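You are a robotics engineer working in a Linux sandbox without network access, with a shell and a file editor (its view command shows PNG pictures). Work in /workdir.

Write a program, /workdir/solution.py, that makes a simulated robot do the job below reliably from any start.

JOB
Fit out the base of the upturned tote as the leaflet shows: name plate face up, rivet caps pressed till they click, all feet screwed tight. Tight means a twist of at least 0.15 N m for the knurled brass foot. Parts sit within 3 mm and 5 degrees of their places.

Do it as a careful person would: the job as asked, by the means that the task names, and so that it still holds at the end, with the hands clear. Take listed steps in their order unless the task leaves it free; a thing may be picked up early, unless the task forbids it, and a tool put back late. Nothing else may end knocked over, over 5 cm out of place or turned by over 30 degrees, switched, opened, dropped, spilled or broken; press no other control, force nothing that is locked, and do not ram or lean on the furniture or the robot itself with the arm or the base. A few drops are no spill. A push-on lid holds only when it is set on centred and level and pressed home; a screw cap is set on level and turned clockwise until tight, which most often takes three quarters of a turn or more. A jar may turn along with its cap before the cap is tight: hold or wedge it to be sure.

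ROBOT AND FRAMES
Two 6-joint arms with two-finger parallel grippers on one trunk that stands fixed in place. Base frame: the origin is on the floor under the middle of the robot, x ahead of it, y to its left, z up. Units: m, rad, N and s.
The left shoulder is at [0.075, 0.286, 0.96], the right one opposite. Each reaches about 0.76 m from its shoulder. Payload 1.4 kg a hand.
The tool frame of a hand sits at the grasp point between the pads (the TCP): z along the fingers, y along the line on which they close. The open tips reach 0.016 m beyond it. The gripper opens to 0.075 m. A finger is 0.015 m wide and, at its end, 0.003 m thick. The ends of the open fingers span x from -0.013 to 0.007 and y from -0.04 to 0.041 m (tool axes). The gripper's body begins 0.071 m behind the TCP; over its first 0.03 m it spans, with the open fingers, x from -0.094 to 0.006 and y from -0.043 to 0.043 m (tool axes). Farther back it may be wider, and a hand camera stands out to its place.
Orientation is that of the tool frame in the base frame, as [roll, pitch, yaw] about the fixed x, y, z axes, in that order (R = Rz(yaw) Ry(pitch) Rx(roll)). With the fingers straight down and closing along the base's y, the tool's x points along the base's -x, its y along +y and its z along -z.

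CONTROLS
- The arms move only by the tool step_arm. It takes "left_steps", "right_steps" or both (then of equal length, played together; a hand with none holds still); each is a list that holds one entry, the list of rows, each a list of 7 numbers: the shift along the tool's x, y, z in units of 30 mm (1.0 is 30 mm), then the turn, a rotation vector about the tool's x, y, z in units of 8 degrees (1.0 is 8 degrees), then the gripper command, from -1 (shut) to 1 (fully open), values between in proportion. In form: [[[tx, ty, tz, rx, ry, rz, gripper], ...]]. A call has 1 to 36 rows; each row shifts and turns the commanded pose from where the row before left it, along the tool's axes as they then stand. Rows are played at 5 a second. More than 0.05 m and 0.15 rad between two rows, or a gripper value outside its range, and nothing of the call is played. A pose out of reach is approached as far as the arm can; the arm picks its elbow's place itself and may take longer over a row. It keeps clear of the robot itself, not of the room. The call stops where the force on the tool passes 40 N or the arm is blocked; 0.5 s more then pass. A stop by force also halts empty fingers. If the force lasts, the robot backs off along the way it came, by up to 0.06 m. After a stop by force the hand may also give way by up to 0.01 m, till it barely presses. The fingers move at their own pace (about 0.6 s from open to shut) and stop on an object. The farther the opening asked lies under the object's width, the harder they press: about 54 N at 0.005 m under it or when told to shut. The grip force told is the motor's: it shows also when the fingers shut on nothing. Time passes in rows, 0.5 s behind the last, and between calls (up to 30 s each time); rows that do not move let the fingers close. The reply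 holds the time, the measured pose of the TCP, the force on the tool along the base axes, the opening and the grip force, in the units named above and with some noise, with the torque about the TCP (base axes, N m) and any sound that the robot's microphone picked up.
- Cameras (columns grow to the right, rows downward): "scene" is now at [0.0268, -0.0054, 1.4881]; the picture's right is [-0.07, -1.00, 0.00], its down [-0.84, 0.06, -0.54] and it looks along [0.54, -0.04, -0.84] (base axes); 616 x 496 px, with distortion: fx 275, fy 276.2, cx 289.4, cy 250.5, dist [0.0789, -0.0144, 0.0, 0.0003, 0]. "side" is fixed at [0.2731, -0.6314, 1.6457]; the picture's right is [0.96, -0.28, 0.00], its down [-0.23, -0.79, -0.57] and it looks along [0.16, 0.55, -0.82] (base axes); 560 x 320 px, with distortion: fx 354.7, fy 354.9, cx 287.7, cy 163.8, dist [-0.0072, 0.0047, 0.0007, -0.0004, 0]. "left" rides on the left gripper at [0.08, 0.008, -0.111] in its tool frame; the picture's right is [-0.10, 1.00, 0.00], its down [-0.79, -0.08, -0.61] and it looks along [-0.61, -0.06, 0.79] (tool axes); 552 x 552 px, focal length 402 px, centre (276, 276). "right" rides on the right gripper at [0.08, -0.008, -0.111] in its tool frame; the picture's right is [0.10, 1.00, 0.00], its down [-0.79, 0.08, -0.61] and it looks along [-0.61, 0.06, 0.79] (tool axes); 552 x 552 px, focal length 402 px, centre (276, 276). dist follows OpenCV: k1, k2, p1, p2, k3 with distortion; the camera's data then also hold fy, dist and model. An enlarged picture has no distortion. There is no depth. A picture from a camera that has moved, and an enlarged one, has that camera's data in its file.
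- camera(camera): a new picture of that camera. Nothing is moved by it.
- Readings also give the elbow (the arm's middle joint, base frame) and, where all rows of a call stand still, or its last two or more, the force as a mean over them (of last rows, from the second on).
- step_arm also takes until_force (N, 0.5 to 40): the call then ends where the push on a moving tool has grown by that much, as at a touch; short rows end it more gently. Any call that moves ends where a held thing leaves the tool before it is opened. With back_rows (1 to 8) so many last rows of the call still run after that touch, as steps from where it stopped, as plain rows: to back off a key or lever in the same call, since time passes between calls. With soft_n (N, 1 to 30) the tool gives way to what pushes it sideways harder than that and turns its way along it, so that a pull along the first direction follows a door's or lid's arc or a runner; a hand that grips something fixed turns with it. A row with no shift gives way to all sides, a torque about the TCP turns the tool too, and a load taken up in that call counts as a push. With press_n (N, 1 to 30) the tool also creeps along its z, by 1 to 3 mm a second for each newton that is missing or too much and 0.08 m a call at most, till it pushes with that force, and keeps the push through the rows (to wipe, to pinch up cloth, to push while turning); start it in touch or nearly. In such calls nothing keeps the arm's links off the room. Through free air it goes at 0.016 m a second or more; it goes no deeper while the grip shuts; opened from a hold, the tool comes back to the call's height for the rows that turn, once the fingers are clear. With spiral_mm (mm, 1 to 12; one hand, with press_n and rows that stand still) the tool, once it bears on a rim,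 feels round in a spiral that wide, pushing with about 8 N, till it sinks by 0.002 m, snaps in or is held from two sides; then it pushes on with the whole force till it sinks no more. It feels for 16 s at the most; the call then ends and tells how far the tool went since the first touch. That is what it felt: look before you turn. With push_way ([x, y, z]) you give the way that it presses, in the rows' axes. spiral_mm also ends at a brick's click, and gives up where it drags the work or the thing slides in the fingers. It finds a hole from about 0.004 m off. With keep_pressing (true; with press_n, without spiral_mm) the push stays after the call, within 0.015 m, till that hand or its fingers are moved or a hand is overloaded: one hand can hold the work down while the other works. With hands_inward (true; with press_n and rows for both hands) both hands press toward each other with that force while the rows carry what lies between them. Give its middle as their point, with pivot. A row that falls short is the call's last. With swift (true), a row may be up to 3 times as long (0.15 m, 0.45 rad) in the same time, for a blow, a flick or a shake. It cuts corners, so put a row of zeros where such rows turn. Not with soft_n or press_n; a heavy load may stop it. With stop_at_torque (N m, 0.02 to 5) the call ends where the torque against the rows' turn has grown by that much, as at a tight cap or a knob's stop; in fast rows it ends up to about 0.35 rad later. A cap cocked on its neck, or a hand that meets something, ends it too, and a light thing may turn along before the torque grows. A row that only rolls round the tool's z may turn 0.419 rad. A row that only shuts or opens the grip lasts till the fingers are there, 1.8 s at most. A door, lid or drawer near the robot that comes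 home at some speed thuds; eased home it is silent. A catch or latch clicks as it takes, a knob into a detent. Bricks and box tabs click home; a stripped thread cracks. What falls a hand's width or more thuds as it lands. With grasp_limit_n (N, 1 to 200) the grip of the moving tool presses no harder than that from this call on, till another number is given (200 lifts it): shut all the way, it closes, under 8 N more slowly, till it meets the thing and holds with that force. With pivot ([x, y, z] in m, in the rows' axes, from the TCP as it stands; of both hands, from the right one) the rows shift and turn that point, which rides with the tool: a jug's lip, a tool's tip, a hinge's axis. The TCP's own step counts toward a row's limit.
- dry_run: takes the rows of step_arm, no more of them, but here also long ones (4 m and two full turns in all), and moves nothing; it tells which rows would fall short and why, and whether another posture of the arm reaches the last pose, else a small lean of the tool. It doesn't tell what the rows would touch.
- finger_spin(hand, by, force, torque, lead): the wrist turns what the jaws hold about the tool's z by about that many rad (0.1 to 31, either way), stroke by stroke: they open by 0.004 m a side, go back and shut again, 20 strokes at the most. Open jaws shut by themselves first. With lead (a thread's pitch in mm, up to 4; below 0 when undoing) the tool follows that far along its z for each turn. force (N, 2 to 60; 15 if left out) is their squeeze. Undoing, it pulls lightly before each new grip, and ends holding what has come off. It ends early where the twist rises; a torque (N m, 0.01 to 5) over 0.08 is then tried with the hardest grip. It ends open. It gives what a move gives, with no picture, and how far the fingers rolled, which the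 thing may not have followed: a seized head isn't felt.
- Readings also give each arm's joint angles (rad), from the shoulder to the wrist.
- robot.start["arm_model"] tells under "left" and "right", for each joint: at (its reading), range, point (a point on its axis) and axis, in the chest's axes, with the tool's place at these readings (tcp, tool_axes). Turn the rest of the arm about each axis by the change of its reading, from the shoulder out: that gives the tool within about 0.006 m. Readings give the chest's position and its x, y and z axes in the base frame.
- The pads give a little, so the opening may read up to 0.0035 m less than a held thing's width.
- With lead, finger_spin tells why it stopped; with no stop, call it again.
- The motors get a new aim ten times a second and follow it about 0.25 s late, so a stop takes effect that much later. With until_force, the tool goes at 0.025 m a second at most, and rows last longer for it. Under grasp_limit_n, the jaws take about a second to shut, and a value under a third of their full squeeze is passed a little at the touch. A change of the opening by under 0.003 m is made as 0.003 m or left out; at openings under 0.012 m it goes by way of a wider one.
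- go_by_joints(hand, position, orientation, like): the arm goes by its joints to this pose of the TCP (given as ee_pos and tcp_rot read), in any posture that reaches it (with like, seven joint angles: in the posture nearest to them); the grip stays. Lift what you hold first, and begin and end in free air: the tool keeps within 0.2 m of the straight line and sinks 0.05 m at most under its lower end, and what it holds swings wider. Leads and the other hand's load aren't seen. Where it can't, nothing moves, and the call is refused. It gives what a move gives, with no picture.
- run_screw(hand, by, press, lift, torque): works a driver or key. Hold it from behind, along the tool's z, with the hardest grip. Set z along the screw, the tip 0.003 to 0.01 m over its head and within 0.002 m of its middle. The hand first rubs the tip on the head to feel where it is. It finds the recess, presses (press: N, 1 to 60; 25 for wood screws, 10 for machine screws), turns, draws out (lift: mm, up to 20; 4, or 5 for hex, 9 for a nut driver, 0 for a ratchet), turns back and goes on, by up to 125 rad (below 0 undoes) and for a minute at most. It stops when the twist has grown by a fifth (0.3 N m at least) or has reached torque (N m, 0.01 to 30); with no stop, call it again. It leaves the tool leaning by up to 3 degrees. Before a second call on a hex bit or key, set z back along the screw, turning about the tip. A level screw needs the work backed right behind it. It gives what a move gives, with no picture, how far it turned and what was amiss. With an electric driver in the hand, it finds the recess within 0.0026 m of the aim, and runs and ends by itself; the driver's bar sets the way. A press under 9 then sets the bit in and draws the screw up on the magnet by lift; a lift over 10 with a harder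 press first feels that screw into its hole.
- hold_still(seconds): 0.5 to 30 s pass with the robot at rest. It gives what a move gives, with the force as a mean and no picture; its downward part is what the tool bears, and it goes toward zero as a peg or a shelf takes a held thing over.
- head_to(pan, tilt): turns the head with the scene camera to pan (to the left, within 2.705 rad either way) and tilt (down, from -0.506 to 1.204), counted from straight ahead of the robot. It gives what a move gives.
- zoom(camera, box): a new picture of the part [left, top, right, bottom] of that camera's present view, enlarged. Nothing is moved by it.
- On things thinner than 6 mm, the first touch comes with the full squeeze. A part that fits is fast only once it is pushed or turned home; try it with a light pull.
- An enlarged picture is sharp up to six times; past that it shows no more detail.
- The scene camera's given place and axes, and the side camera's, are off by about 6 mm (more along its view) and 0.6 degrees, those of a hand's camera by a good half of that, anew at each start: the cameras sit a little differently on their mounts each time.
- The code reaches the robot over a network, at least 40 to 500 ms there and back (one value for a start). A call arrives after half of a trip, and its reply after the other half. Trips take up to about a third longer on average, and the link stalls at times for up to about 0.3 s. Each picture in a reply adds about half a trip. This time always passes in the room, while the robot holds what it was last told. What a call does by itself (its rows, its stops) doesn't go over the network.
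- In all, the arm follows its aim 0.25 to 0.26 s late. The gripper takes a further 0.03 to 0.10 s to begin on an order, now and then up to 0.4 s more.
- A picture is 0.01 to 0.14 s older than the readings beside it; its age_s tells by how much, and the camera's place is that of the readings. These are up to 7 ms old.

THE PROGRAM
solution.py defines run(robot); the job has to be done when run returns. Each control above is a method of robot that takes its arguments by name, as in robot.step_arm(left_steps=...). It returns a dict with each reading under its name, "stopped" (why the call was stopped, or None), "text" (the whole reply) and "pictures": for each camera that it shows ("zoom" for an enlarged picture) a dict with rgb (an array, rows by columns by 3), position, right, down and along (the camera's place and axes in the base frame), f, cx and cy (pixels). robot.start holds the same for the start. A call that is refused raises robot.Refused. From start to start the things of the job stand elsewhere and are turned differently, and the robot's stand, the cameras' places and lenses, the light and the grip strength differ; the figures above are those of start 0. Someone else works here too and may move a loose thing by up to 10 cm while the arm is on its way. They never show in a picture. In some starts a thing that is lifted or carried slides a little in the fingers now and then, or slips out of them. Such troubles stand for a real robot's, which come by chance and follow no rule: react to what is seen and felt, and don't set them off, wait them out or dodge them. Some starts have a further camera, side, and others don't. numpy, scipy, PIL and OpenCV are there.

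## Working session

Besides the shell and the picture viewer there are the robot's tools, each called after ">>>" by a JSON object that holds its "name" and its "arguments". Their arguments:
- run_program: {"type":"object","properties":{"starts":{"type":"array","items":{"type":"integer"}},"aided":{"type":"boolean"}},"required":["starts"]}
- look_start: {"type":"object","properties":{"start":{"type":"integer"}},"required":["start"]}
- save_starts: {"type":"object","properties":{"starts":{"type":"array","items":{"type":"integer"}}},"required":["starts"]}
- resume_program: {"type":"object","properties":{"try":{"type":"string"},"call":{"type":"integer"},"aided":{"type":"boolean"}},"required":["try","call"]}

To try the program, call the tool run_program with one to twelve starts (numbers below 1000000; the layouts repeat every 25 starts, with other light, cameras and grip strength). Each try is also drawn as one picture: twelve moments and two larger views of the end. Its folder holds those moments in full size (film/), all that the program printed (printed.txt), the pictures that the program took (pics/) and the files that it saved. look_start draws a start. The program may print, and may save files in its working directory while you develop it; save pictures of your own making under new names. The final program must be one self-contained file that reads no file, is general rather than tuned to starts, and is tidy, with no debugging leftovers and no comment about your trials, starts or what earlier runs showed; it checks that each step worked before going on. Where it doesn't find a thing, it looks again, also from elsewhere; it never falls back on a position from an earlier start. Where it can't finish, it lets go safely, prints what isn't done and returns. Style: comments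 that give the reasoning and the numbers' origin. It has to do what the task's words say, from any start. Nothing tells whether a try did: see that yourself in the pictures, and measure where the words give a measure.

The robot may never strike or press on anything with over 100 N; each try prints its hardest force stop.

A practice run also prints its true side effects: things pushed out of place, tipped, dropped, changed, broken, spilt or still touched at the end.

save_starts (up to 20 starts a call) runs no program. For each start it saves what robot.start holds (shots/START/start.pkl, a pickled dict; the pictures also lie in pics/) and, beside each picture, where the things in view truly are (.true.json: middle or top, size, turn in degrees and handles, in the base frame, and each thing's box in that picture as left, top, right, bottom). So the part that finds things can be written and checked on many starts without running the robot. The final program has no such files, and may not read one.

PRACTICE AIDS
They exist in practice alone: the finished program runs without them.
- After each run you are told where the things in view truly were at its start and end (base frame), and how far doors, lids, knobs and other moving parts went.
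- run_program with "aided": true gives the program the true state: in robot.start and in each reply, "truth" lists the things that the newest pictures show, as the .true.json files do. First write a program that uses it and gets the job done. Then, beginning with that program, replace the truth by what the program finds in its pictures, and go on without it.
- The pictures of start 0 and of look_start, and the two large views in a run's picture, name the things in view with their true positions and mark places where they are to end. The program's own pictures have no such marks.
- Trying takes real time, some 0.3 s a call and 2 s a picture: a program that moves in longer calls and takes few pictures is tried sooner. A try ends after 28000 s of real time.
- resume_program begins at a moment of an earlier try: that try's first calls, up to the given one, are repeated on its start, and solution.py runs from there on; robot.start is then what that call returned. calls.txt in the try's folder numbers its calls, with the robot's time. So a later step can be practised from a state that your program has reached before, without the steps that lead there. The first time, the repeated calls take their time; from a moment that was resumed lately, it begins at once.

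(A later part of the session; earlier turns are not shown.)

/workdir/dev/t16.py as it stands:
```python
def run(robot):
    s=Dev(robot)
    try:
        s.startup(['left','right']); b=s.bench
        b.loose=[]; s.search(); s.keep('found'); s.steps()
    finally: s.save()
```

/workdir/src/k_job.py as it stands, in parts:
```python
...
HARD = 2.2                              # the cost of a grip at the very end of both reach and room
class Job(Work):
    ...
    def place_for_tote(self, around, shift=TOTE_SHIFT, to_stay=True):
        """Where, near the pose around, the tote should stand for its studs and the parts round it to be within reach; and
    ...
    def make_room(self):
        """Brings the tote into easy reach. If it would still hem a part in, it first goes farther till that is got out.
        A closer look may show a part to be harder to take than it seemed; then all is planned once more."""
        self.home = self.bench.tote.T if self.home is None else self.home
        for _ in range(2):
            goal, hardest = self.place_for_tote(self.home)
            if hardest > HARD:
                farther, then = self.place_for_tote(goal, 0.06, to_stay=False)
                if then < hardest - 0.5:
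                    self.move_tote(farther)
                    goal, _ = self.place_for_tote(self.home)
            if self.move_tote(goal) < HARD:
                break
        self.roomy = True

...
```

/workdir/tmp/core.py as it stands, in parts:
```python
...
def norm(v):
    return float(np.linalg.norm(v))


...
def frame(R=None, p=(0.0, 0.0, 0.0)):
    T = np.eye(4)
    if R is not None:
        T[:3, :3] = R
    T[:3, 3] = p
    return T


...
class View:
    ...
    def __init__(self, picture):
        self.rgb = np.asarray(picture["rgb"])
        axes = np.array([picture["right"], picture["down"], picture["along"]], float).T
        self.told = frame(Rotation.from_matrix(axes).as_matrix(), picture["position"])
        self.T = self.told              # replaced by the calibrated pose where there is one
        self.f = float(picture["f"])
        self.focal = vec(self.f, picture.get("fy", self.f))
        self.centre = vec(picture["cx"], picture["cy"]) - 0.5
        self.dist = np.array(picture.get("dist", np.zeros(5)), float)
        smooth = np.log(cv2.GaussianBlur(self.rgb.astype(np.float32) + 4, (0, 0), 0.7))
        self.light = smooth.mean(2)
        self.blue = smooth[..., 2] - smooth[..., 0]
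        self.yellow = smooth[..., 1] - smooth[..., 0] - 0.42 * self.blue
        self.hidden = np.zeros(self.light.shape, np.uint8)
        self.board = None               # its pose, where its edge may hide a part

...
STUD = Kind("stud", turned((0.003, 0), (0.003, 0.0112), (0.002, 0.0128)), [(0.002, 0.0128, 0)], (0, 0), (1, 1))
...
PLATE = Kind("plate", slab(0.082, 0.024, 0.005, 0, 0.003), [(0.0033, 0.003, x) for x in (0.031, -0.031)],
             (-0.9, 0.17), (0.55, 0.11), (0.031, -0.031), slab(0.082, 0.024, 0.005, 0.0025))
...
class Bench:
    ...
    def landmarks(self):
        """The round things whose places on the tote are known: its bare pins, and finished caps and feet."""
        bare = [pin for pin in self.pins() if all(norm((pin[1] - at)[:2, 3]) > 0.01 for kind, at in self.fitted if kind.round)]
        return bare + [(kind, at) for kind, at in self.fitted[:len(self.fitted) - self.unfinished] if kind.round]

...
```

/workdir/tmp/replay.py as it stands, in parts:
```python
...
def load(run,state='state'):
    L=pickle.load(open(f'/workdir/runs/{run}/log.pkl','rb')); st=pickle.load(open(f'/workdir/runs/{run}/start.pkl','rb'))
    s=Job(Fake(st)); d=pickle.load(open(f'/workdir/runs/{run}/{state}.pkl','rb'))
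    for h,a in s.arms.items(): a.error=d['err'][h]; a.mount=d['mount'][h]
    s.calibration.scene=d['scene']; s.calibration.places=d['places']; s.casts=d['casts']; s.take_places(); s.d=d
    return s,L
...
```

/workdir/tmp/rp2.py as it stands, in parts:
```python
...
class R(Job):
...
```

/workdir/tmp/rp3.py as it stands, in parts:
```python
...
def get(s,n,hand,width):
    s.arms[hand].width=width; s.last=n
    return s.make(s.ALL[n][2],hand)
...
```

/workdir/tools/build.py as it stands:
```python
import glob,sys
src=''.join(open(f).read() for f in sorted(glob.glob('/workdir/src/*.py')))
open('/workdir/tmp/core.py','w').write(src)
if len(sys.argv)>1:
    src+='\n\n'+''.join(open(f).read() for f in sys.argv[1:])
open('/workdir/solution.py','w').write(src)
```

```bash
cd /workdir && python3 - <<'E'
import re
p='src/k_job.py'
s=open(p).read()
s=s.replace('''        self.home = self.bench.tote.T if self.home is None else self.home
        for _ in range(2):
            goal, hardest = self.place_for_tote(self.home)
            if hardest > HARD:
''','''        self.home = self.bench.tote.T if self.home is None else self.home
        ends = {at[0, 3] > 0 for kind, at in self.bench.landmarks() if kind is STUD}    # it takes a stud at each end to come back
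        for _ in range(2):
            goal, hardest = self.place_for_tote(self.home)
            if hardest > HARD and len(ends) == 2:
''')
open(p,'w').write(s)
E
cat src/i_survey.py; cat tmp/rp4.py
```

```text
# ---------------------------------------------------------------------------------------------------------------
# Finding the bench, and calibrating on it
# ---------------------------------------------------------------------------------------------------------------
HEAD_POSES = ((-0.1, 1.0), (0.1, 1.1), (-0.25, 0.9))    # pan and tilt from which the scene camera takes in the bench


def corners_of(T, half):
    return apply(T, [(x * half[0], y * half[1], 0) for x in (-1, 1) for y in (-1, 1)])


class Survey(Hands):
    def enlarge(self, whole, points):
        """An enlarged picture from the scene camera round some points. Whole is its plain picture."""
        uv, size = whole.project(points), vec(*whole.light.shape[::-1])
        return self.look("scene", [*np.clip(uv.min(0), 0, size - 20), *np.clip(uv.max(0), 20, size)])

    def learn_cast(self, camera, view):
        """The mat's colour, against what it is without a cast."""
        grid = np.stack(np.meshgrid(np.arange(-0.33, 0.33, 0.01), np.arange(-0.12, 0.12, 0.01), [0.0]), -1)[:, :, 0]
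        uv = view.project(apply(self.calibration.place(0), grid))
        blue, yellow, hidden = (view.sample(image.astype(np.float32), uv) for image in (view.blue, view.yellow, view.hidden))
        shown = hidden == 0
        if camera not in self.casts and shown.sum() > 100:
            mat = shown & (blue > np.percentile(blue[shown], 85) - 0.12)
            self.casts[camera] = np.median(blue[mat]) - 0.25, np.median(yellow[mat]) - 0.04
            view.balance(self.casts[camera])

    def take_places(self):
        self.bench.board, self.bench.tote = self.calibration.place(0), Thing(None, self.calibration.place(1))

    def overview(self, pan, tilt):
        for arm in self.arms.values():
            self.park(arm)
        self.call("head_to", pan=pan, tilt=tilt)
        return self.look("scene")

    def tote_near(self, whole, T):
        """The tote's pose if its seam shows near T, or None. Across the tote, the search stops short of the second seam.
        The whole seam gives 104 marks, and 70 of them show past the runners; a chance fit has about 30."""
        view = self.enlarge(whole, corners_of(T, TOTE_HALF + 0.04))
        starts = [(x, y, 0) for y in (0, 0.008, -0.008) for x in (0, 0.014, -0.014)]
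        fits = [SEAM.fit(view, inv(view.T) @ T @ frame(p=start), 0.012) for start in starts]
        fits = [(len(SEAM.marks(view, fit[0], 0.002, 0.01)), view.T @ fit[0]) for fit in fits if fit and fit[2] >= 3]
        fits = [(marks - 1000 * abs(T[2, 3] - TOTE_Z), T) for marks, T in fits if marks > 45]
        if not fits:
            return None
        _, T = max(fits, key=lambda fit: fit[0])
        return flat(*view.on_level(view.project(T[:3, 3]), TOTE_Z), heading(T))

    def tote_anywhere(self, whole):
        """The same for the best patch of leather. That takes in the tote's upper band, so it is centred 11 mm lower."""
        leather = np.clip((-whole.blue - 0.55) / 0.25, 0, 1)
        _, patch = next(patches(whole, leather, TOTE_Z - 0.011, TOTE_HALF + 0.003, 0.003))
        return self.tote_near(whole, shifted(patch, 0.011 * UP))

    def find_bench(self):
        """Finds the mat and the tote with the scene camera: first as patches of colour, then by their edges."""
        calibration = self.calibration
        for pan, tilt in HEAD_POSES:
            whole = self.overview(pan, tilt)
            blue = patches(whole, np.clip((whole.blue + 0.4) / 0.5, 0, 1), BOARD_Z, MAT_HALF, 0.004)
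            mat = next(T for _, T in blue if T[0, 3] > 0.28)        # any nearer, it would lie on the robot's bluish deck
            calibration.places[0] = mat[0, 3], mat[1, 3], heading(mat)
            self.learn_cast("scene", whole)
            tote = self.tote_anywhere(whole)
            if tote is None:
                continue
            calibration.places[1] = tote[0, 3], tote[1, 3], heading(tote)
            calibration.views = []
            calibration.measure(self.enlarge(whole, corners_of(mat, MAT_HALF + 0.03)), 0.02, 0)
            calibration.measure(self.enlarge(whole, corners_of(tote, TOTE_HALF + 0.03)), 0, 0.012)
            self.note("bench", [(fit[0], fit[3]) for view in calibration.views for fit in view.fits], calibration.places.copy())
            if all(view.fits and view.fits[0][3] >= 3 for view in calibration.views):
                calibration.update()
                return self.take_places()
        raise Trouble("the board or the tote cannot be found")

    def find_tote(self):
        """Looks whether the tote is still in its place, and if not, where it is now. Returns the plain picture."""
        before = self.bench.tote.T
        for pan, tilt in HEAD_POSES:
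            whole = self.overview(pan, tilt)
            T = self.tote_near(whole, before)
            T = self.tote_anywhere(whole) if T is None else T
            if T is not None:
                self.bench.tote = Thing(None, flat(*T[:3, 3], heading(before) + wrap(heading(T) - heading(before), np.pi)))
                self.last_eye = None
                return whole
        raise Trouble("the tote cannot be found")

    def stances(self):
        """(arm, joint angles, camera's pose) drawn from all over the arms' reach, to choose views from."""
        draw, stances = np.random.default_rng(0).uniform, []
        for arm in list(self.arms.values()) * 2500:
            radius, inward, z, yaw, lean = draw((0.16, -0.5, 0.80, -2.2, -0.45), (0.62, 1.1, 1.06, 2.2, 0.8))
            azimuth = -np.sign(arm.base[1]) * inward
            P = frame(attitude(azimuth + yaw, lean), (*(arm.base[:2] + radius * rot_z(azimuth)[:2, 0]), z))
            q = arm.solve(P, margin=0.12)
            if q is not None:
                stances.append((arm, q, P @ arm.camera_in_tool))
        return stances

    def in_sight(self, cameras, points):
        """For each pose of a hand's camera and each point: whether it shows, from no flatter than 30 degrees. The open
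        fingers and their rail hide what lies under 0.17 of the focal length above the picture's middle, but for a gap."""
        rays = points - cameras[:, None, :3, 3]
        x, y, z = np.moveaxis(rays @ cameras[:, :3, :3], -1, 0)
        free = (np.abs(x) < 0.62 * z) & (y > -0.62 * z) & (y < np.where(np.abs(x) < 0.17 * z, 0.3, -0.17) * z)
        steep = -rays[..., 2] > 0.5 * np.linalg.norm(rays, axis=-1)
        return free & steep & ~behind_tote(self.bench.tote.T, cameras[:, :3, 3], points)

    def go_to_view(self, merits):
        """Takes the best stance that is clear of everything, and returns its arm and its place in the list."""
        for i in np.argsort(-merits)[:300]:
            arm, q, _ = self.stances[i]
            if np.isfinite(merits[i]) and gap(arm_hull(arm, q, JAW_OPEN), self.obstacles(arm)) > 0.025:
                if plan_route(arm, q, self.obstacles(arm), JAW_OPEN) is not None:
                    self.travel(arm, q)
                    self.jaws(arm, JAW_OPEN)
                    return arm, i
        return None, None

    def viewpoints(self, arm):
        """Stances well clear of everything, each with what its views of the mat and the seam would tell of the arm."""
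        boxes, options = self.obstacles(arm), []
        for _, q, camera in [stance for stance in self.stances if stance[0] is arm][:900]:
            if q[2] < 0.7 or gap(arm_hull(arm, q, JAW_OPEN), boxes) < 0.05:
                continue
            eye, J, told = camera[:3, 3], Calibration.sensitivity(stance_at(arm, q), camera), []
            for i, target in enumerate(Calibration.TARGETS):
                points = apply(self.calibration.place(i), target.points[:, 1:])
                X = apply(inv(camera), points)
                marks = np.c_[target.points[:, 0], X[:, :2] / X[:, 2:]][self.in_sight(camera[None], points)[0]]
                told.append(J.T @ target.information(marks, inv(camera) @ self.calibration.place(i), arm.lens[0]) @ J)
            rays = apply(camera @ inv(arm.camera_in_tool), [TIP_CORNER + (0, y, 0) for y in (-0.05, 0.05)]) - eye
            ground, face = (eye + rays * (z - eye[2]) / np.minimum(rays[:, 2:], -1e-3) for z in (TABLE_Z, TOTE_Z))
            on_leather = (np.abs(apply(inv(self.bench.tote.T), face)[:, :2]) < TOTE_HALF - 0.01).all(1)
            on_wood = [self.bench.inside_board(p) < -0.02 and 0.25 < p[0] < 0.7 and -0.6 < p[1] < 0.4 for p in ground]
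            if (on_leather | on_wood & ~behind_tote(self.bench.tote.T, eye[None], ground)[0]).all():
                told[1] += np.diag([0] * 10 + [1e7] * 3 + [0] * 3)      # the fingertips will show, to 0.3 mm
            options.append((q, told[0], told[0] + told[1]))
        return options

    def calibration_view(self, arm, options):
        """Looks from the stance that tells most. The first three go by the mat alone, since the tote has a second seam
        2 cm under the first, which an arm that is 5 degrees off would mistake for it."""
        calibration = self.calibration
        early, columns = len(calibration.views_of(arm)) < 3, calibration.COLUMNS[arm.hand]
        doubt = calibration.covariance[columns, columns]
        gains = [np.linalg.slogdet(np.eye(16) + doubt @ option[1 if early else 2])[1] for option in options]
        self.travel(arm, options.pop(int(np.argmax(gains)))[0])
        self.call("hold_still", seconds=0.5)
        view = self.look(arm.hand)
        self.learn_cast(arm.hand, view)
        rays = fingertips(view, inv(arm.camera_in_tool), arm.width)
        if rays is not None:
            calibration.tips.append((arm, arm.width, rays))
        calibration.measure(view, *((0.025, 0) if early else (0.02, 0.01)))
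        calibration.update()
        self.note("view", [(fit[0], fit[3]) for fit in view.fits], rays is not None, round(norm((arm.error - Arm.PRIOR) / Arm.SPREAD), 1))

    def calibrate(self, arm):
        """Takes eight views, or more till the fingertips have shown, and begins anew if a wrong edge has misled it. A sound
        error is about 4 spreads long, as 16 terms of one spread make it, and lets a view show three sides on average.
        Views that hunt for the fingertips show fewer, so less is asked of each new round."""
        calibration, options, sides = self.calibration, self.viewpoints(arm), 2.0
        self.jaws(arm, JAW_OPEN)
        for _ in range(50):
            try:
                self.calibration_view(arm, options)
            except Trouble:
                continue
            views = calibration.views_of(arm)
            if norm((arm.error - Arm.PRIOR) / Arm.SPREAD) > 7:
                calibration.forget(arm)
            elif len(views) >= (8 if any(tip[0] is arm for tip in calibration.tips) else 14):
                calibration.refine()
                if sum(fit[3] for view in views for fit in view.fits) >= sides * len(views):
                    return self.take_places()
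                calibration.forget(arm)
                sides -= 0.4
        raise Trouble(f"the {arm.hand} arm cannot be calibrated")

    def clues(self, view):
        """(contrast, kind, pose) of the patches in a picture that have the colour and size of a missing part."""
        bench, clues = self.bench, []
        for kind in bench.missing():
            image = cv2.morphologyEx(kind.likeness(view.blue, view.yellow).astype(np.float32), cv2.MORPH_OPEN, np.ones((3, 3)))
            if kind is CAP:             # the label has a cap's colour, so it is blanked out and looked over if all else fails
                label = view.project(corners_of(bench.board @ LABEL, LABEL_HALF + 0.002))
                cv2.fillConvexPoly(image, cv2.convexHull(label.round().astype(np.int32)), 0)
                clues += [(0.33, CAP, bench.board @ LABEL @ frame(p=(x, 0, CAP.height / 2))) for x in (-0.036, -0.012, 0.012, 0.036)]
            for floor in (BOARD_Z if kind.round else REST_Z, TOTE_Z + PLATE.height):
                found = patches(view, image, floor + kind.height / 2, kind.half * (0.7 if kind.round else 0.95),
                                0.0015 if kind.round else 0.003)
                for contrast, T in itertools.islice(itertools.takewhile(lambda patch: patch[0] > 0.2, found), 30):
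                    x, y, _ = apply(inv(bench.board), T[:3, 3])
                    over_tote = (np.abs(apply(inv(bench.tote.T), T[:3, 3])[:2]) < TOTE_HALF).all()
                    if (over_tote if floor > TOTE_Z else abs(x) < 0.5 and -0.215 < y < 0.24
                            and not behind_tote(bench.tote.T, view.T[None, :3, 3], T[None, :3, 3]).any()):
                        clues.append((contrast, kind, T))
        return clues

    def merits(self, kind, T):
        """How well each stance shows a part at T: wholly, from close by and at a slant. And the directions of sight."""
        cameras = np.array([camera for _, _, camera in self.stances])
        rays = T[:3, 3] - cameras[:, :3, 3]
        distance = np.linalg.norm(rays, axis=1)
        merits = (-5 * np.abs(distance - 0.15 - kind.half[0] / 2) - np.abs(rays[:, 2] / distance + 0.75)
                  - [0.1 * np.abs(q - arm.q).max() for arm, q, _ in self.stances])
        for margin, worth in ((0.008, np.inf), (0.025, 0.4)):       # it may not lie quite where it is expected
            merits[~self.in_sight(cameras, corners_of(T, kind.half + margin)).all(1)] -= worth
        return merits, rays / distance[:, None]

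    def inspect(self, kind, T):
        """Looks closely at a place where a part's middle may lie, from a second side if in doubt."""
        merits, sights = self.merits(kind, shifted(T, -kind.height / 2 * UP))
        best = (-1.0, None)
        for _ in range(2):
            arm, i = self.go_to_view(merits)
            if arm is None:
                break
            result = self.identify(arm, kind, T)
            self.note("inspect", kind.name, arm.hand, round(result[0], 2), result[1].T[:3, 3], round(np.degrees(result[1].tilt)))
            best = max(best, result, key=lambda result: result[0])
            if not 0.1 < best[0] < 0.9:
                break
            merits += np.minimum(np.linalg.norm(sights - sights[i], axis=1), 0.6)
        if best[0] > 0.6 and not self.bench.taken(best[1].middle):
            self.bench.loose.append(best[1])

    def search(self):
        """Looks for the missing parts: with the scene camera, then with the hands where the tote has hidden the most.
        The longer a part stays missing, the fainter the clues that are followed up."""
        bench, cameras = self.bench, np.array([camera for _, _, camera in self.stances])
        view = self.enlarge(self.find_tote(), corners_of(bench.board, BOARD_HALF + 0.08))
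        grid = apply(bench.board, list(itertools.product(np.arange(-0.46, 0.47, 0.02), np.arange(-0.2, 0.23, 0.02), [0.003])))
        unseen = np.array([1.0 if bench.inside_board(p) > -0.04 else 0.2 for p in grid])
        unseen *= np.where(behind_tote(bench.tote.T, view.T[None, :3, 3], grid)[0], 1, 0.03)
        clues, tried, shown = [], [], None
        for least in (0.42, 0.42, 0.42, 0.36, 0.36, 0.3, 0.3, 0.25, 0.25, 0.2):
            clues += self.clues(view)
            for contrast, kind, T in sorted(clues, key=lambda clue: -clue[0]):
                fresh = all(other is not kind or norm(T[:2, 3] - p) > 0.012 or contrast > was + 0.15 for was, other, p in tried)
                if contrast > least and kind in bench.missing() and fresh and not bench.taken(T[:3, 3]):
                    tried.append((contrast, kind, T[:2, 3]))
                    self.inspect(kind, T)
            if not bench.missing():
                return
            if shown is None:
                shown = np.vstack([self.in_sight(some, grid) & (np.linalg.norm(grid - some[:, None, :3, 3], axis=-1) < 0.42)
                                   for some in np.array_split(cameras, 20)])
            arm, i = self.go_to_view(shown @ unseen)
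            if arm is None:
                return
            self.note("search", arm.hand, round(shown[i] @ unseen, 1), round(shown.any(0) @ unseen, 1))
            unseen *= np.where(shown[i], 0.1, 1)
            view = self.look(arm.hand)
import sys; sys.path.insert(0,'/workdir/tmp')
from rp3 import *
s=R.__new__(R); s.__dict__=pickle.load(open('tmp/s19.pkl','rb')); b=s.bench; a=s.arms['right']
b.fitted=[(PLATE,frame())]
def series(nums,seat,n0):
    v=get(s,n0,'right',0.0125); tool=v.T@inv(a.camera_in_tool)
    part=Thing(CAP,frame(DOWN,(0,0,TIP_Z+0.002)),0.003,0.003,0.3,0.3)
    best=max((fit_outline(CAP,v,tool@frame(rot([0,l,0])@DOWN,(0,0,TIP_Z+0.002)),part.covariance,0.005) for l in (-.3,0,.3)),key=lambda f:f[2])
    H=inv(tool)@best[0]; s.last_eye=None
    for n in nums:
        s.P=[s.ALL[n]]; a.width=0.0125
        s.held=Thing(CAP,H); s.H=H
        view=s.see_tote(a); cov=b.tote.covariance
        z=get(s,n+1,'right',0.0125); z.T=view.T; tool=z.T@inv(a.camera_in_tool)
        loose=Thing(CAP,H,0.002,0.002,0.1,0.1); T,c,share=fit_outline(CAP,z,tool@H,loose.covariance,0.002)
        for _ in range(2): T,c,share=fit_outline(CAP,z,T,loose.covariance,0.002)
        H=inv(tool)@T
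        eye=z.T[:3,3]; post=b.tote.T@seat
        p=Thing(POST,post@frame(p=(0,0,-PLATE.height)),0.004,0.004,0.01,0.0); Tp,cp,sp=fit_outline(POST,z,p.T,p.covariance,0.002)
        sight=unit(T[:3,3]-eye); fw=unit(sight*(1,1,0))
        print(n,'H',(H[:3,3]*1000).round(1),'lean',round(np.degrees(lean_in_hand(H)),1),'share',round(share,2),'dist',round(norm(T[:3,3]-eye)*1000,1),
              'beyond',round((T[:3,3]-post[:3,3])@fw*1000,1),'over',round((T[2,3]-b.tote.T[2,3])*1000,1),'elev',round(np.degrees(np.arcsin(-sight[2]))),
              '| post',round(sp,2),round((Tp[:3,3]-p.T[:3,3])@sight*1000,1),'tote sd',round(np.sqrt((b.tote.T[:3,:3].T@sight)@cov[:3,:3]@(b.tote.T[:3,:3].T@sight))*1000,2),(b.tote.T[:3,3]*1000).round(1))
seats=STEPS[CAP]; print([ (b.tote.T@x)[:2,3] for x in seats])
series([196,199,205,209,213,217,224,228,233,237],seats[1],192)
b.fitted.append((CAP,seats[1]))
series([276,279,284,292,296,304,308,316,320,324,329,333],seats[0],272)
```

```bash
cd /workdir && cat src/i_hands.py; cat src/g_parts.py
```

```text
# ---------------------------------------------------------------------------------------------------------------
# Moving and looking with one arm at a time
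# ---------------------------------------------------------------------------------------------------------------
# Drawn back beside the trunk, out of the other arm's way and out of the scene camera's view of the bench.
PARKED = vec(-0.6, -0.25, 1.93, 1.46, 1.57, -0.6)
FINGERTIPS = [vec(0, 0, TIP_Z)]
STILL = np.eye(4)


class Hands(Rig):
    def __init__(self, robot):
        super().__init__(robot)
        self.bench = Bench()
        self.working = self.arms["left"]
        self.aim = None                 # the arm and tool pose last reached for
        self.held = None                # the part in the working hand, with its pose in the tool's frame when gripped
        self.H = None                   # its pose there when last seen
        self.taken_from = None          # and where it lay before
        self.last_eye = None            # the arm and camera pose from which the tote was last seen

    def obstacles(self, arm, without=None, tote=True):
        other = next(a for a in self.arms.values() if a is not arm)
        balls = arm_hull(other, PARKED, JAW_OPEN)[:-4]
        low, high = (balls[:, :3] - balls[:, 3:]).min(0), (balls[:, :3] + balls[:, 3:]).max(0)
        return self.bench.boxes(without, tote) + [box(frame(p=(low + high) / 2), (high - low) / 2, low[2], high[2])]

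    @staticmethod
    def angles(arm, P, seed):
        q = arm.solve(P, seed, margin=-0.12)
        if q is None:
            raise Trouble("a pose is out of reach")
        return q

    def go(self, arm, path):
        """Takes the tool through true poses, the first of which is where it is."""
        self.ease_off(arm)
        angles = [arm.q]
        for P in path:
            angles.append(self.angles(arm, P, angles[-1]))
        stopped = self.follow(arm, angles[1:])
        if stopped:
            raise Trouble(f"a move was stopped: {stopped}")

    def rise(self, arm, height=HOVER, step=0.01):
        self.go(arm, line(arm.tool, shifted(arm.tool, height * UP), step))

    def travel(self, arm, q):
        for other in self.arms.values():
            if other is not arm and q is not PARKED:
                self.park(other)
        self.working = arm
        load = [balls_round(self.held.kind, self.H)] if self.held else []
        path = plan_route(arm, q, self.obstacles(arm), arm.width, load)
        if path is None:
            raise Trouble("there is no free way")
        arm.stray = np.zeros(3)
        stopped = self.follow(arm, path)
        if stopped:
            raise Trouble(f"the way was cut short: {stopped}")

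    def park(self, arm):
        if np.abs(arm.q - PARKED).max() > 0.2:
            self.travel(arm, PARKED)

    def reach_for(self, arm, P):
        self.aim = arm, P
        q = arm.solve(P, margin=0.02)
        if q is None:
            raise Trouble("a pose is out of reach")
        self.travel(arm, q)
        self.settle(arm, P, 0.003, 0.004)

    def settle(self, arm, P, level=0.001, height=0.0015, points=FINGERTIPS):
        """Adds what is missing to the command until the points (tool's frame) lie as they do at P, within tolerances for
        sideways and for height. Moves scatter, so the later rounds do not chase all that is missing. A hand that has
        fallen 12 mm behind, more than friction explains, is held up by something; adding more would push that away."""
        behind = np.zeros(3)
        for share in (1.0, 1.0, 0.7, 0.6, 0.6):
            now = arm.tool
            miss, turn = apply(P, points) - apply(now, points), rotvec(P[:3, :3] @ now[:3, :3].T)
            if np.linalg.norm(miss[:, :2], axis=1).max() < level and abs(miss[:, 2].mean()) < height and norm(turn) < 0.02:
                return
            if behind @ unit(miss.mean(0)) > 0.012:
                self.go(arm, line(now, shifted(now, -behind), 0.01))
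                raise Trouble("the hand is held up")
            goal = frame(rot(share * turn) @ now[:3, :3], now[:3, 3] + share * (P - now)[:3, 3])
            self.go(arm, line(now, goal, 0.01))
            behind += (goal - arm.tool)[:3, 3]

    def jaws(self, arm, width, **options):
        self.play(arm, [STILL] * 3, [width] * 2, **options)

    def bear(self, arm, steps, point=(0, 0, 0), pull=(0, 0, 0), **options):
        """Plays steps (tool pose, downward force at a point of the tool). The soft joints would turn a plain push
        downward into a slide sideways, so each joint is told just what it will give under that force."""
        path = [arm.q if arm.command is None else arm.command]
        for P, force in steps:
            q = self.angles(arm, P, arm.q)
            path.append(q + arm.give(q, apply(P, point), pull - force * UP))
        arm.command = path[-1]
        return self.follow(arm, path, 0.015, 0.1, **options)

    def ease_off(self, arm):
        if arm.command is not None:
            self.follow(arm, [arm.command, arm.q], 0.015, 0.1)
            arm.command = None

    def look(self, camera, box=None):
        view = super().look(camera, box)
        view.board = self.bench.board
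        return view

    def look_at(self, arm, kind, T, margin):
        """A picture from the hand, enlarged round a part if that is small and wholly in view."""
        camera = arm.tool @ arm.camera_in_tool
        X = apply(inv(camera) @ T, (0, 0, kind.height / 2))
        focal, size = arm.lens
        uv, half = X[:2] / X[2] * focal + size / 2, max(size / 12, (kind.half[0] + margin) * focal / X[2])
        if not kind.round or np.abs(uv - size / 2).max() > size / 2 or half > size / 3:
            return self.look(arm.hand)
        uv = np.clip(uv, half, size - half)
        return self.look(arm.hand, [*(uv - half), *(uv + half)])

    def identify(self, arm, kind, middle, known=False):
        """(evidence, Thing) for a part whose middle is expected at a pose. One that lies well off may be cut by the edge
        of the picture, so it gets another."""
        results = []
        for _ in range(2):
            view = self.look_at(arm, kind, middle @ frame(p=-kind.height / 2 * UP), 0.018)
            if known and kind.round and not results:
                self.find_stray(arm, view, Thing(kind, middle @ frame(p=-kind.height / 2 * UP), 0.007, 0.007, 0.006))
            results.append(self.bench.recognise(kind, view, middle, known))
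            off = apply(results[-1][1].T, kind.height / 2 * UP) - middle[:3, 3]
            if not kind.round or norm(off) < 0.008 or results[-1][0] < -0.2:
                break
            middle = shifted(middle, off)
        return max(results, key=lambda result: result[0])

    def find_stray(self, arm, view, part):
        """Stretched far out, where its view is flat, an arm may be 1 cm off. A part whose place is known shows how far."""
        expected = part.T[:3, 3]
        if unit(view.T[:3, 3] - expected)[2] < 0.6 and part.refine(view, 0.014, 0.7) and norm(part.T[:3, 3] - expected) < 0.016:
            self.note("stray", arm.hand, part.T[:3, 3] - expected)
            arm.stray = expected - part.T[:3, 3]
            view.T = self.calibration.camera(view)

    @staticmethod
    def gripping(arm, kind):
        return -0.0045 < arm.width - 2 * kind.half[1] < 0.004

    def see_held(self, arm, view=None):
        """Measures how the part lies in the hand. Each picture is weighed against how it was gripped, not against the
        pictures before, which all err alike. If it is not there, it has slid or swung round the pads."""
        part, kind = self.held, self.held.kind
        if not self.gripping(arm, kind):
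            raise Trouble(f"the {kind.name} is not in the hand")
        view = view if view and not kind.round else self.look_at(arm, kind, arm.tool @ self.H, 0.010)
        tool = view.T @ inv(arm.camera_in_tool)
        T, covariance, share = fit_outline(kind, view, tool @ part.T, part.covariance, 0.002)
        if share < 0.8:
            loose = Thing(kind, part.T, 0.003, 0.003, 0.05, 0.05)
            pads = frame(p=(0, 0, TIP_Z - 0.002))
            fits = [fit_outline(kind, view, tool @ pads @ frame(rot([0, swing, 0])) @ inv(pads) @ self.H, loose.covariance, 0.006)
                    for swing in (0, 0.1, -0.1, 0.2, -0.2, 0.35, -0.35)]
            best = max(fits, key=lambda fit: fit[2])
            if best[2] > share + 0.1:
                T, covariance, share = best
                part.T, part.covariance = inv(tool) @ T, covariance
                part.loosen(0.0005, 0.0005, 0.02, 0.02)
        if share < 0.5:
            raise Trouble(f"the {kind.name} cannot be made out in the hand")
        self.H = inv(tool) @ T
        self.note("held", round(share, 2), self.H[:3, 3], round(np.degrees(lean_in_hand(self.H)), 1))

    def fit_tote(self, view, tote, reach):
        """Takes in a picture of the tote: its seam, then each pin or fitted part. Returns how many of these it found."""
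        seam = SEAM.fit(view, inv(view.T) @ tote.T)
        change = seam and unnudge(inv(tote.T) @ view.T @ seam[0])
        sides = seam[2] if seam and norm(change[:3]) < 0.016 else 0      # any farther, it is the second seam
        if sides:
            into_camera = adjoint(seam[0])
            information = into_camera.T @ seam[1] @ into_camera
            tote.covariance = np.linalg.inv(np.linalg.inv(tote.covariance) + information)
            tote.T = tote.T @ nudge(tote.covariance @ information @ change)
        marks = sorted(self.bench.landmarks(), key=lambda mark: norm((tote.T @ mark[1])[:3, 3] - view.T[:3, 3]))
        return sides + sum(tote.refine(view, 0.002 if sides > 1 else reach, 0.75, mark) for mark in marks)

    def see_tote(self, arm):
        """Measures the tote as the arm finds it from where it stands now. What was seen from close by before still counts;
        what is left of the arm's error grows with the way since. Stretched far out, the arm may be 7 mm off in height,
        which in its flat view looks like 2 cm of distance; so a first look tries three heights."""
        view, tote = self.look(arm.hand), self.bench.tote
        way = 1.0 if not self.last_eye or self.last_eye[0] is not arm else norm(view.T[:3, 3] - self.last_eye[1][:3, 3])
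        self.last_eye, bare = (arm, view.T), view.hidden.copy()
        if self.held:
            corners = view.project(apply(arm.tool @ self.H, self.held.kind.corners))
            cv2.fillConvexPoly(view.hidden, cv2.convexHull(corners.round().astype(np.int32)), 1)
        if way > 0.05:
            guesses = [Thing(None, flat(*tote.T[:2, 3], TOTE_Z + up, heading(tote.T)), 0.002, 0.0012, 0.004, 0.012)
                       for up in (0.0, 0.005, -0.005)]
            found = [self.fit_tote(view, guess, 0.004) for guess in guesses]
            self.note("first", arm.hand, np.array(found) / 1000, np.array([(guess.T - tote.T)[:3, 3] for guess in guesses]))
            best = int(np.argmax(found + vec(1.5, 0, 0)))       # one find more may be chance
            if not found[best]:
                raise Trouble("the tote is not where it was")
            self.bench.tote = guesses[best]
        else:
            tote.loosen(0.0004 + 0.015 * way, 0.0003 + 0.01 * way, 0.002, 0.002)
            self.fit_tote(view, tote, 0.002)
        view.hidden = bare
        return view


# ---------------------------------------------------------------------------------------------------------------
# The parts, and fitting their outlines to pictures
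# ---------------------------------------------------------------------------------------------------------------
def ring(radius, z, x=0.0, y=0.0, n=32):
    angles = np.arange(n) * 2 * np.pi / n
    return np.c_[x + radius * np.cos(angles), y + radius * np.sin(angles), np.full(n, z)]


class Kind:
    """A kind of part. Its frame lies in the middle of its underside, with x along its length."""

    def __init__(self, name, corners, rims, colour, spread, holes=(), face=None):
        self.name = name
        self.corners = np.vstack(corners)       # their convex hull is the part's shape
        self.shown = np.vstack(face or corners)     # and this is what stands out of it in a picture
        self.half, self.height = self.corners[:, :2].max(0), self.corners[:, 2].max()
        self.band = self.corners[self.corners[:, 1] > self.half[1] - 1e-6, 2].max()    # height of its straight side
        self.rims = rims                        # circles (radius, z, x) that show while their face is toward the camera
        self.colour, self.spread = vec(*colour), vec(*spread)   # of (blue, yellow)
        self.holes = [vec(x, 0, 0) for x in holes]
        self.round = not holes

    def likeness(self, blue, yellow):
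        d = (np.stack([blue, yellow], -1) - self.colour) / self.spread
        return 1 / (1 + (d ** 2).sum(-1) ** 2)


def slab(length, width, corner, *heights):
    return [ring(corner, z, sx * (length / 2 - corner), sy * (width / 2 - corner), 16)
            for sx in (-1, 1) for sy in (-1, 1) for z in heights]


def turned(*profile):
    return [ring(radius, z, n=48) for radius, z in profile]


FOOT = Kind("foot", turned((0.011, 0), (0.011, 0.0097), (0.0092, 0.013), (0.0054, 0.0157)), [(0.0037, 0, 0), (0.0105, 0, 0)],
            (-1.0, 0.19), (0.75, 0.14))
CAP = Kind("cap", turned((0.00665, 0), (0.00715, 0.0006), (0.00715, 0.008), (0.00515, 0.0105)),
           [(0.00515, 0.0105, 0), (0.0034, 0, 0), (0.00665, 0, 0)], (0.0, 0.0), (0.2, 0.07))
STUD = Kind("stud", turned((0.003, 0), (0.003, 0.0112), (0.002, 0.0128)), [(0.002, 0.0128, 0)], (0, 0), (1, 1))
POST = Kind("post", turned((0.0025, 0), (0.0025, 0.0074), (0.0016, 0.0091)), [(0.0016, 0.0091, 0)], (0, 0), (1, 1))
# The plate's polished sides mirror what it lies over, so only its face can be told from that.
PLATE = Kind("plate", slab(0.082, 0.024, 0.005, 0, 0.003), [(0.0033, 0.003, x) for x in (0.031, -0.031)],
             (-0.9, 0.17), (0.55, 0.11), (0.031, -0.031), slab(0.082, 0.024, 0.005, 0.0025))
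RUNNER = Kind("runner", slab(0.204, 0.026, 0.008, 0, 0.005), [(0.0037, z, x) for x in (0.086, -0.086) for z in (0, 0.005)],
              (-0.42, -0.11), (0.3, 0.07), (0.086, -0.086))


def finger_mask(view, M, width):
    """The pixels that the fingers and their rail hide. M: the tool in the camera."""
    mask = np.zeros(view.light.shape, np.uint8)
    balls = hand_hull(round(width, 3))
    solid = balls[(balls[:, 3] == 0) & (balls[:, 2] > -0.06), :3]
    for block in (solid[(solid[:, 1] > 0) & (solid[:, 2] > -0.05)], solid[(solid[:, 1] < 0) & (solid[:, 2] > -0.05)],
                  solid[solid[:, 2] < -0.05]):
        cv2.fillConvexPoly(mask, cv2.convexHull(view.pixels(apply(M, block)).round().astype(np.int32)), 1)
    return cv2.dilate(mask, np.ones((int(view.f / 130) * 2 + 1,) * 2))


def outline(kind, view, C):
    """Points (part's frame) on the part's outline and round its holes, and the way out of the part in the picture."""
    loops = [kind.shown[cv2.convexHull(view.pixels(apply(C, kind.shown)).astype(np.float32), returnPoints=False)[:, 0]]]
    eye = inv(C)[:3, 3]
    loops += [ring(radius, z, x, n=48) for radius, z, x in kind.rims if unit(eye - (x, 0, z))[2] * (1 if z else -1) > 0.1]
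    points, normals, rims = [], [], []
    for i, loop in enumerate(loops):
        loop = np.vstack([loop, loop[:1]])
        uv = view.pixels(apply(C, loop))
        steps = np.diff(uv, axis=0)
        length = np.r_[0, np.cumsum(np.linalg.norm(steps, axis=1) + 1e-9)]
        at = (np.arange(n := (24 if i else 48) if kind.round else (12 if i else 120)) + 0.5) / n * length[-1]
        k = np.searchsorted(length, at) - 1
        t = ((at - length[k]) / np.diff(length)[k])[:, None]
        depth = apply(C, loop)[:, 2:]
        t = t * depth[k] / (t * depth[k] + (1 - t) * depth[k + 1])      # even in the picture, not on the part
        across = steps[k, ::-1] * (1, -1) / np.diff(length)[k, None]
        outward = np.sign(((uv[k] - uv.mean(0)) * across).sum(1, keepdims=True)) * (-1 if i else 1)
        points.append(loop[k] * (1 - t) + loop[k + 1] * t)
        normals.append(across * outward)
        rims.append(np.full(n, i > 0))
    return np.vstack(points), np.vstack(normals), np.concatenate(rims)


def edge_profiles(kind, view, uv, normals, rims, offsets):
    """How much each place along each normal looks like the part's edge; NaN where it is hidden."""
    grid = uv[:, None] + offsets[None, :, None] * normals[:, None]
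    blur = max(1.0, view.f / 800)
    at = {d: [view.sample(image, grid + d * blur * normals[:, None]) for image in (view.blue, view.yellow, view.light)]
          for d in (-2, -0.7, 0.7, 2)}
    change = np.sqrt(sum((w * (a - b)) ** 2 for w, a, b in zip((1, 3, 1 if kind.round else 0.4), at[-0.7], at[0.7])))
    if not kind.round:                  # the round parts mirror their surroundings, so any sharp edge may be theirs
        leaving = kind.likeness(*at[-2][:2]) - kind.likeness(*at[2][:2])
        change *= np.clip(np.where(rims[:, None], np.maximum(leaving, 2 * (at[-2][2] - at[2][2])), leaving), 0, 1)
    return change + view.sample(np.where(view.hidden, np.nan, 0).astype(np.float32), grid)


def fit_outline(kind, view, T, covariance, reach):
    """Fits a part near the pose T, searching reach (m) to each side of its outline. Returns the pose, its covariance
    and the share of the visible outline that was found where it should be.

    A seventh unknown lets all edges lie up to 0.04 mm too far out or in, so that size is not trusted blindly for depth.
    """
    C0 = inv(view.T) @ T
    root = np.diag(np.full(7, 0.00004))
    root[:6, :6] = np.linalg.cholesky(covariance + 1e-14 * np.eye(6))
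    u = np.zeros(7)
    for stage, window in enumerate((reach, 0.0015, 0.0008, 0.0005)):
        C = C0 @ nudge(root @ u)
        points, normals, rims = outline(kind, view, C)
        uv, scale = view.pixels(apply(C, points)), view.f / max(C[2, 3], 0.05)
        window = max(window * scale, 2.0)
        offsets = np.linspace(-1.5, 1.5, 61) * window
        profiles = edge_profiles(kind, view, uv, normals, rims, offsets)
        shown = np.isfinite(profiles[:, 27:34]).all(1) & ~view.behind_board(apply(C, points))
        profiles, expected = np.nan_to_num(profiles), np.zeros(len(uv))
        if stage == 0:                  # first the shift in the picture that suits the whole outline best
            shifts = np.array(list(itertools.product(np.linspace(-window, window, 31), repeat=2)))
            index = np.round(shifts @ normals.T / window * 20 + 30).astype(int)
            soft = np.sqrt(cv2.GaussianBlur(profiles, (7, 1), 0))
            expected = normals @ shifts[soft[np.arange(len(uv)), index].sum(1).argmax()]
            window = max(0.4 * window, 2.0)
        weighted = profiles * np.exp(-0.5 * ((offsets - expected[:, None]) / window) ** 2)
        near_peak = np.abs(offsets - offsets[weighted.argmax(1), None])
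        crest = np.where(near_peak < max(1.5, view.f / 600, 1.1 * (offsets[1] - offsets[0])), profiles, 0) ** 2
        found = (weighted.max(1) > 0.02) & shown
        if found.sum() < 10:
            return T, covariance, 0.0
        edges = uv + normals * (crest @ offsets / (crest.sum(1) + 1e-12))[:, None]

        def misses(u):
            return ((view.pixels(apply(C0 @ nudge(root @ u), points)) - edges) * normals).sum(1) + root[6] @ u * scale

        J = np.array([misses(u + 0.01 * d) - misses(u) for d in np.eye(7)]).T / 0.01
        for _ in range(6):              # Gauss-Newton with Cauchy weights; four neighbouring points count as one
            miss = misses(u)
            noise = max(0.0001 * scale, 0.3, np.median(np.abs(miss[found])))
            weights = found / (noise ** 2 + miss ** 2) / 4
            information = J.T @ (J * weights[:, None]) + np.eye(7)
            u = u - np.linalg.solve(information, J.T @ (weights * miss) + u)
    tolerance = max(0.0004 * scale, 0.7) * (1 if kind.round else 1.8)       # a slab's chamfer shows light or dark
    share = (found & (np.abs(misses(u)) < tolerance)).sum() / max(shown.sum(), len(uv) / 3)
    return T @ nudge(root @ u), (root @ np.linalg.inv(information) @ root.T)[:6, :6], float(share)


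def evidence(kind, view, T):
    """How well a picture bears out the pose T: +1 for an outline that is sharp all round and -1 for none, and half as much
    for each rim inside it. The rims tell apart postures that have the same outline. Shadows and sheen are not sharp."""
    C = inv(view.T) @ T
    points, normals, rims = outline(kind, view, C)
    uv, step = view.pixels(apply(C, points)), max(0.7, 0.0003 * view.f / max(C[2, 3], 0.05))
    profiles = edge_profiles(kind, view, uv, normals, rims, step * np.arange(-4, 4.1, 0.5))
    sharp = profiles[:, 6:11].max(1) - 1.3 * np.maximum(profiles[:, :4].mean(1), profiles[:, -4:].mean(1))
    inside = ((uv[~rims] - uv[:, None]) * normals[~rims]).sum(2).min(1) > 3 * step
    bore = rims & (np.linalg.norm(points[:, :2], axis=1) < 0.004)       # it has two edges, so any strong one counts
    votes = np.clip(np.where(bore, profiles.max(1) / 0.16, sharp / np.where(rims, 0.04, 0.03)), 0, 2) - 1
    free = ~view.behind_board(apply(C, points))
    return float(np.nansum(votes[free & (inside | ~rims)]) / max((free & ~rims).sum(), 0.7 * (~rims).sum()))


def tinge(kind, view, points):
    """The share of the points that show in a part's colour; NaN if none of them shows at all."""
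    uv = view.project(points)[None]
    shown = view.sample(view.hidden.astype(np.float32), uv) == 0
    return kind.likeness(view.sample(view.blue, uv), view.sample(view.yellow, uv))[shown].mean() if shown.any() else np.nan


def present(kind, view, T):
    """Whether a part whose outline fits at T is really there. A round outline also fits the shadow round a bare pin; but
    then the evidence is below zero and at most a third of the inside has the part's colour, against two thirds or more."""
    return not kind.round or evidence(kind, view, T) + 2 * tinge(kind, view, apply(T, ring(0.72 * kind.half[0], kind.band))) > 0.6


class Thing:
    """A part, or the tote: its pose T, and the covariance of a small motion in its own axes."""

    def __init__(self, kind, T, *doubt):
        self.kind, self.T, self.covariance = kind, T, np.zeros((6, 6))
        self.loosen(*doubt)

    def loosen(self, shift=0.0, height=0.0, tilt=0.0, spin=0.0):
        """Adds doubt: level shift, height, tilt, and spin about the vertical."""
        R = np.kron(np.eye(2), self.T[:3, :3])
        self.covariance = self.covariance + R.T @ np.diag(vec(shift, shift, height, tilt, tilt, spin) ** 2 + 1e-12) @ R

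    def refine(self, view, reach, least=0.6, feature=None):
        """Takes in a picture of the thing, or of a feature (kind, pose) on it, if enough of the outline fits."""
        kind, at = feature or (self.kind, np.eye(4))
        into, back = adjoint(inv(at)), adjoint(at)
        T, covariance, share = fit_outline(kind, view, self.T @ at, into @ self.covariance @ into.T, reach)
        if share >= least:
            self.T, self.covariance = T @ inv(at), back @ covariance @ back.T
        return share >= least

    @property
    def tilt(self):
        return float(np.arccos(np.clip(self.T[2, 2], -1, 1)))

    @property
    def middle(self):
        return apply(self.T, (0, 0, self.kind.band / 2))
```

```bash
cd /workdir && cat tmp/rp3.py; python3 tools/build.py dev/common.py dev/t16.py; ls runs/055_start19 | head; ls runs/055_start19/pics | wc -l; ls runs/055_start19/pics | sed -n '800,880p' | tr '\n' ' '
```

```text
import sys; sys.path.insert(0,'/workdir/tmp')
from rp2 import *
def survey2(run,n):
    s=R(Fake(pickle.load(open(f'/workdir/shots/{n}/start.pkl','rb')))); s.P=[p for p in pics(run) if p[0]>0]; s.ALL={p[0]:p for p in s.P}
    s.find_bench()
    for a in s.arms.values():
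        s.calibrate(a)
        print(a.hand,np.degrees(a.error[:10]).round(2),(a.error[10:13]*1000).round(1),np.degrees(a.error[13:]).round(2))
    return s
def get(s,n,hand,width):
    s.arms[hand].width=width; s.last=n
    return s.make(s.ALL[n][2],hand)
if __name__=='__main__':
    s=survey2(sys.argv[1],int(sys.argv[2])); s.P=None
    for v in s.calibration.views: v.rgb=v.blue=v.yellow=v.light=v.hidden=None
    s.robot=None; pickle.dump(s.__dict__,open(f'tmp/s{sys.argv[2]}.pkl','wb'))
calls.txt
film
film.png
pics
printed.txt
solution.py
1002
685_zoom.png 689_right.json 689_right.png 690_zoom.json 690_zoom.png 694_scene.json 694_scene.png 695_zoom.json 695_zoom.png 696_zoom.json 696_zoom.png 699_left.json 699_left.png 703_right.json 703_right.png 707_left.json 707_left.png 712_zoom.json 712_zoom.png 713_zoom.json 713_zoom.png 716_right.json 716_right.png 720_left.json 720_left.png 726_zoom.json 726_zoom.png 729_zoom.json 729_zoom.png 730_zoom.json 730_zoom.png 733_zoom.json 733_zoom.png 736_zoom.json 736_zoom.png 739_zoom.json 739_zoom.png 741_zoom.json 741_zoom.png 747_scene.json 747_scene.png 748_zoom.json 748_zoom.png 752_right.json 752_right.png 753_zoom.json 753_zoom.png 757_scene.json 757_scene.png 758_zoom.json 758_zoom.png 759_zoom.json 759_zoom.png 762_left.json 762_left.png 766_right.json 766_right.png 770_left.json 770_left.png 774_right.json 774_right.png 778_left.json 778_left.png 783_zoom.json 783_zoom.png 786_zoom.json 786_zoom.png 787_zoom.json 787_zoom.png 790_zoom.json 790_zoom.png 791_zoom.json 791_zoom.png 798_zoom.json 798_zoom.png 801_zoom.json 801_zoom.png 805_zoom.json 805_zoom.png 806_zoom.json 806_zoom.png 
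```

```bash
cd /workdir && sed -n '385,470p' runs/055_start19/calls.txt | cut -c1-130; cat runs/055_start19/printed.txt | head -30
```

```text
385 811.6 s step_arm
386 811.8 s zoom
387 812.8 s zoom
388 844.0 s step_arm
389 846.8 s step_arm
390 847.8 s step_arm
391 848.0 s zoom
392 879.3 s step_arm
393 881.0 s step_arm
394 882.0 s step_arm
395 883.0 s step_arm
396 883.2 s zoom
397 914.5 s step_arm
398 916.1 s step_arm
399 916.3 s zoom
400 918.3 s step_arm
401 919.3 s step_arm
402 920.2 s step_arm
403 920.5 s zoom
404 921.8 s step_arm
405 922.0 s zoom
406 923.1 s step_arm
407 924.0 s step_arm
408 925.0 s step_arm
409 926.8 s step_arm
410 928.1 s step_arm
411 929.3 s step_arm
412 933.8 s step_arm
413 935.1 s head_to
414 935.3 s camera
415 935.7 s zoom
416 944.3 s step_arm
417 946.1 s step_arm
418 947.6 s step_arm
419 947.8 s camera
420 948.5 s zoom
421 956.7 s step_arm
422 958.4 s step_arm
423 959.7 s head_to
424 959.9 s camera
425 960.3 s zoom
426 961.1 s zoom
427 969.4 s step_arm
428 970.5 s step_arm
429 970.7 s camera
430 978.4 s step_arm
431 986.5 s step_arm
432 988.2 s step_arm
433 989.4 s step_arm
434 989.6 s zoom
435 990.6 s zoom
436 996.2 s step_arm
437 997.4 s step_arm
438 997.6 s camera
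439 1005.1 s step_arm
440 1011.3 s step_arm
441 1012.5 s step_arm
442 1012.7 s camera
443 1019.5 s step_arm
444 1025.5 s step_arm
445 1026.6 s step_arm
446 1026.8 s camera
447 1033.4 s step_arm
448 1040.0 s step_arm
449 1041.1 s step_arm
450 1041.4 s camera
451 1050.1 s step_arm
452 1051.3 s step_arm
453 1051.5 s zoom
454 1056.3 s step_arm
455 1057.5 s step_arm
456 1057.7 s zoom
457 1061.1 s step_arm
458 1062.3 s step_arm
459 1062.5 s zoom
460 1063.6 s zoom
461 1069.4 s step_arm
462 1070.5 s step_arm
463 1070.8 s zoom
464 1071.9 s zoom
465 1079.9 s step_arm
466 1084.7 s step_arm
467 1085.8 s step_arm
468 1086.1 s zoom
469 1090.4 s step_arm
470 1091.6 s step_arm
Fitting a plate: the plate is not where it was.
Fitted a plate.
Fitted a cap.
Fitting a cap: the cap is not on its pins.
Fitting a cap: the cap is not in the hand.
Fitting a cap: the cap is not where it was.
Fitting a cap: the cap is not in the hand.
Fitting a cap: the cap is not in the hand.
Fitting a cap: the cap is not in the hand.
Fitting a cap: the cap is not where it was.
Fitting a cap: no cap is within reach.
Fitting a cap: the cap is not in the hand.
Fitting a cap: the cap is not where it was.
Fitting a cap: no cap is within reach.
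Fitting a cap: the cap is not in the hand.
Giving up: a cap could not be fitted.
Not fitted: 1 x cap, 2 x runner, 4 x foot.
```

```bash
cd /workdir && cat > tmp/rp5.py <<'E'
import sys; sys.path.insert(0,'/workdir/tmp')
from rp3 import *
s=R.__new__(R); s.__dict__=pickle.load(open('tmp/s19.pkl','rb')); b=s.bench
b.fitted=[(PLATE,frame())]
import json
ims=[]
for n in [386,387,391,396,399,403,405,434,435,453,456,459,460,463,464,468]:
    p=s.ALL[n]
    best=None
    for hand in ('left','right'):
        try:
            v=get(s,n,hand,0.075 if n>410 or n<388 else 0.024)
        except Exception as e:
            continue
        d=norm(v.T[:3,3]-np.array(json.load(open(p[2].replace('.png','.json')))['position'])) if False else 0
        best=v if best is None else best
        break
    print(n,p[1],best.T[:3,3].round(3), best.f)
E
sed -n 1,60p tmp/rp2.py
```

```text
"""Replays a final run's survey from its saved pictures (joint angles by IK from the told camera poses)."""
import sys,glob,json,os; sys.path.insert(0,'/workdir/tmp')
from replay import *
def pics(run):
    out=[]
    for f in sorted(glob.glob(f'/workdir/runs/{run}/pics/*.png'),key=lambda f:int(os.path.basename(f).split('_')[0])):
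        n,cam=os.path.basename(f)[:-4].split('_'); d=json.load(open(f[:-4]+'.json')) ; d['file']=f; out.append((int(n),cam,d))
    return out
def pic(d): return dict(d,rgb=cv2.imread(d['file'])[...,::-1].copy())
class R(Job):
    def note(s,*w): print(s.last,*[(x*1000).round(1).tolist() if isinstance(x,np.ndarray) else x for x in w])
    def park(s,arm): pass
    def call(s,*a,**k): pass
    def jaws(s,arm,w,**k): arm.width=w
    def travel(s,arm,q): pass
    def viewpoints(s,arm): return [(None,np.eye(16),np.eye(16))]*60
    def make(s,d,camera):
        v=View(pic(d)); v.balance(s.casts.get(camera,(0,0))); v.stance=None
        if camera in s.arms:
            a=s.arms[camera]; e=a.error; a.error=0*e; 
            T=v.told if 'zoom' not in d['file'] else v.told
            q=a.solve(T@inv(a.mount),margin=-0.2); a.error=e
            a.way=float(np.sign(q[0]-a.q[0])); a.q=q; a.read=T@inv(a.mount)
            v.stance=stance_at(a,q,a.way); v.hidden=finger_mask(v,inv(a.camera_in_tool),a.width)
        v.T=s.calibration.camera(v); v.board=s.bench.board; return v
    def look(s,camera,box=None):
        n,cam,d=s.P.pop(0); s.last=n
        assert cam==camera or cam=='zoom',(n,cam,camera)
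        return s.make(d,camera)
def survey(run,twin):
    s=R(Fake(pickle.load(open(f'/workdir/runs/{twin}/start.pkl','rb')))); s.P=[p for p in pics(run) if p[0]>0]
    s.find_bench()
    for a in s.arms.values():
        try: s.calibrate(a)
        except AssertionError as e: print('ended',e)
        while s.P[0][1]==a.hand: print('left over',s.P.pop(0)[0])
        print(a.hand,np.degrees(a.error[:10]).round(2),(a.error[10:13]*1000).round(1),np.degrees(a.error[13:]).round(2))
    return s
if __name__=='__main__':
    s=survey(*sys.argv[1:3]); b=s.bench
    print('board',b.board[:2,3],np.degrees(heading(b.board)),'tote',b.tote.T[:2,3],np.degrees(heading(b.tote.T)),s.casts,s.calibration.scene)
    d=pickle.load(open(f'runs/{sys.argv[2]}/found.pkl','rb'))
    for h,e in d['err'].items(): print('twin',h,np.degrees(e[:10]).round(2),(e[10:13]*1000).round(1),np.degrees(e[13:]).round(2))
    w=s.find_tote(); v=s.look('scene',1); print('tote',b.tote.T[:2,3],np.degrees(heading(b.tote.T)))
    for c,k,T in sorted(s.clues(v),key=lambda c:-c[0])[:18]: print(round(float(c),2),k.name,T[:3,3])
```

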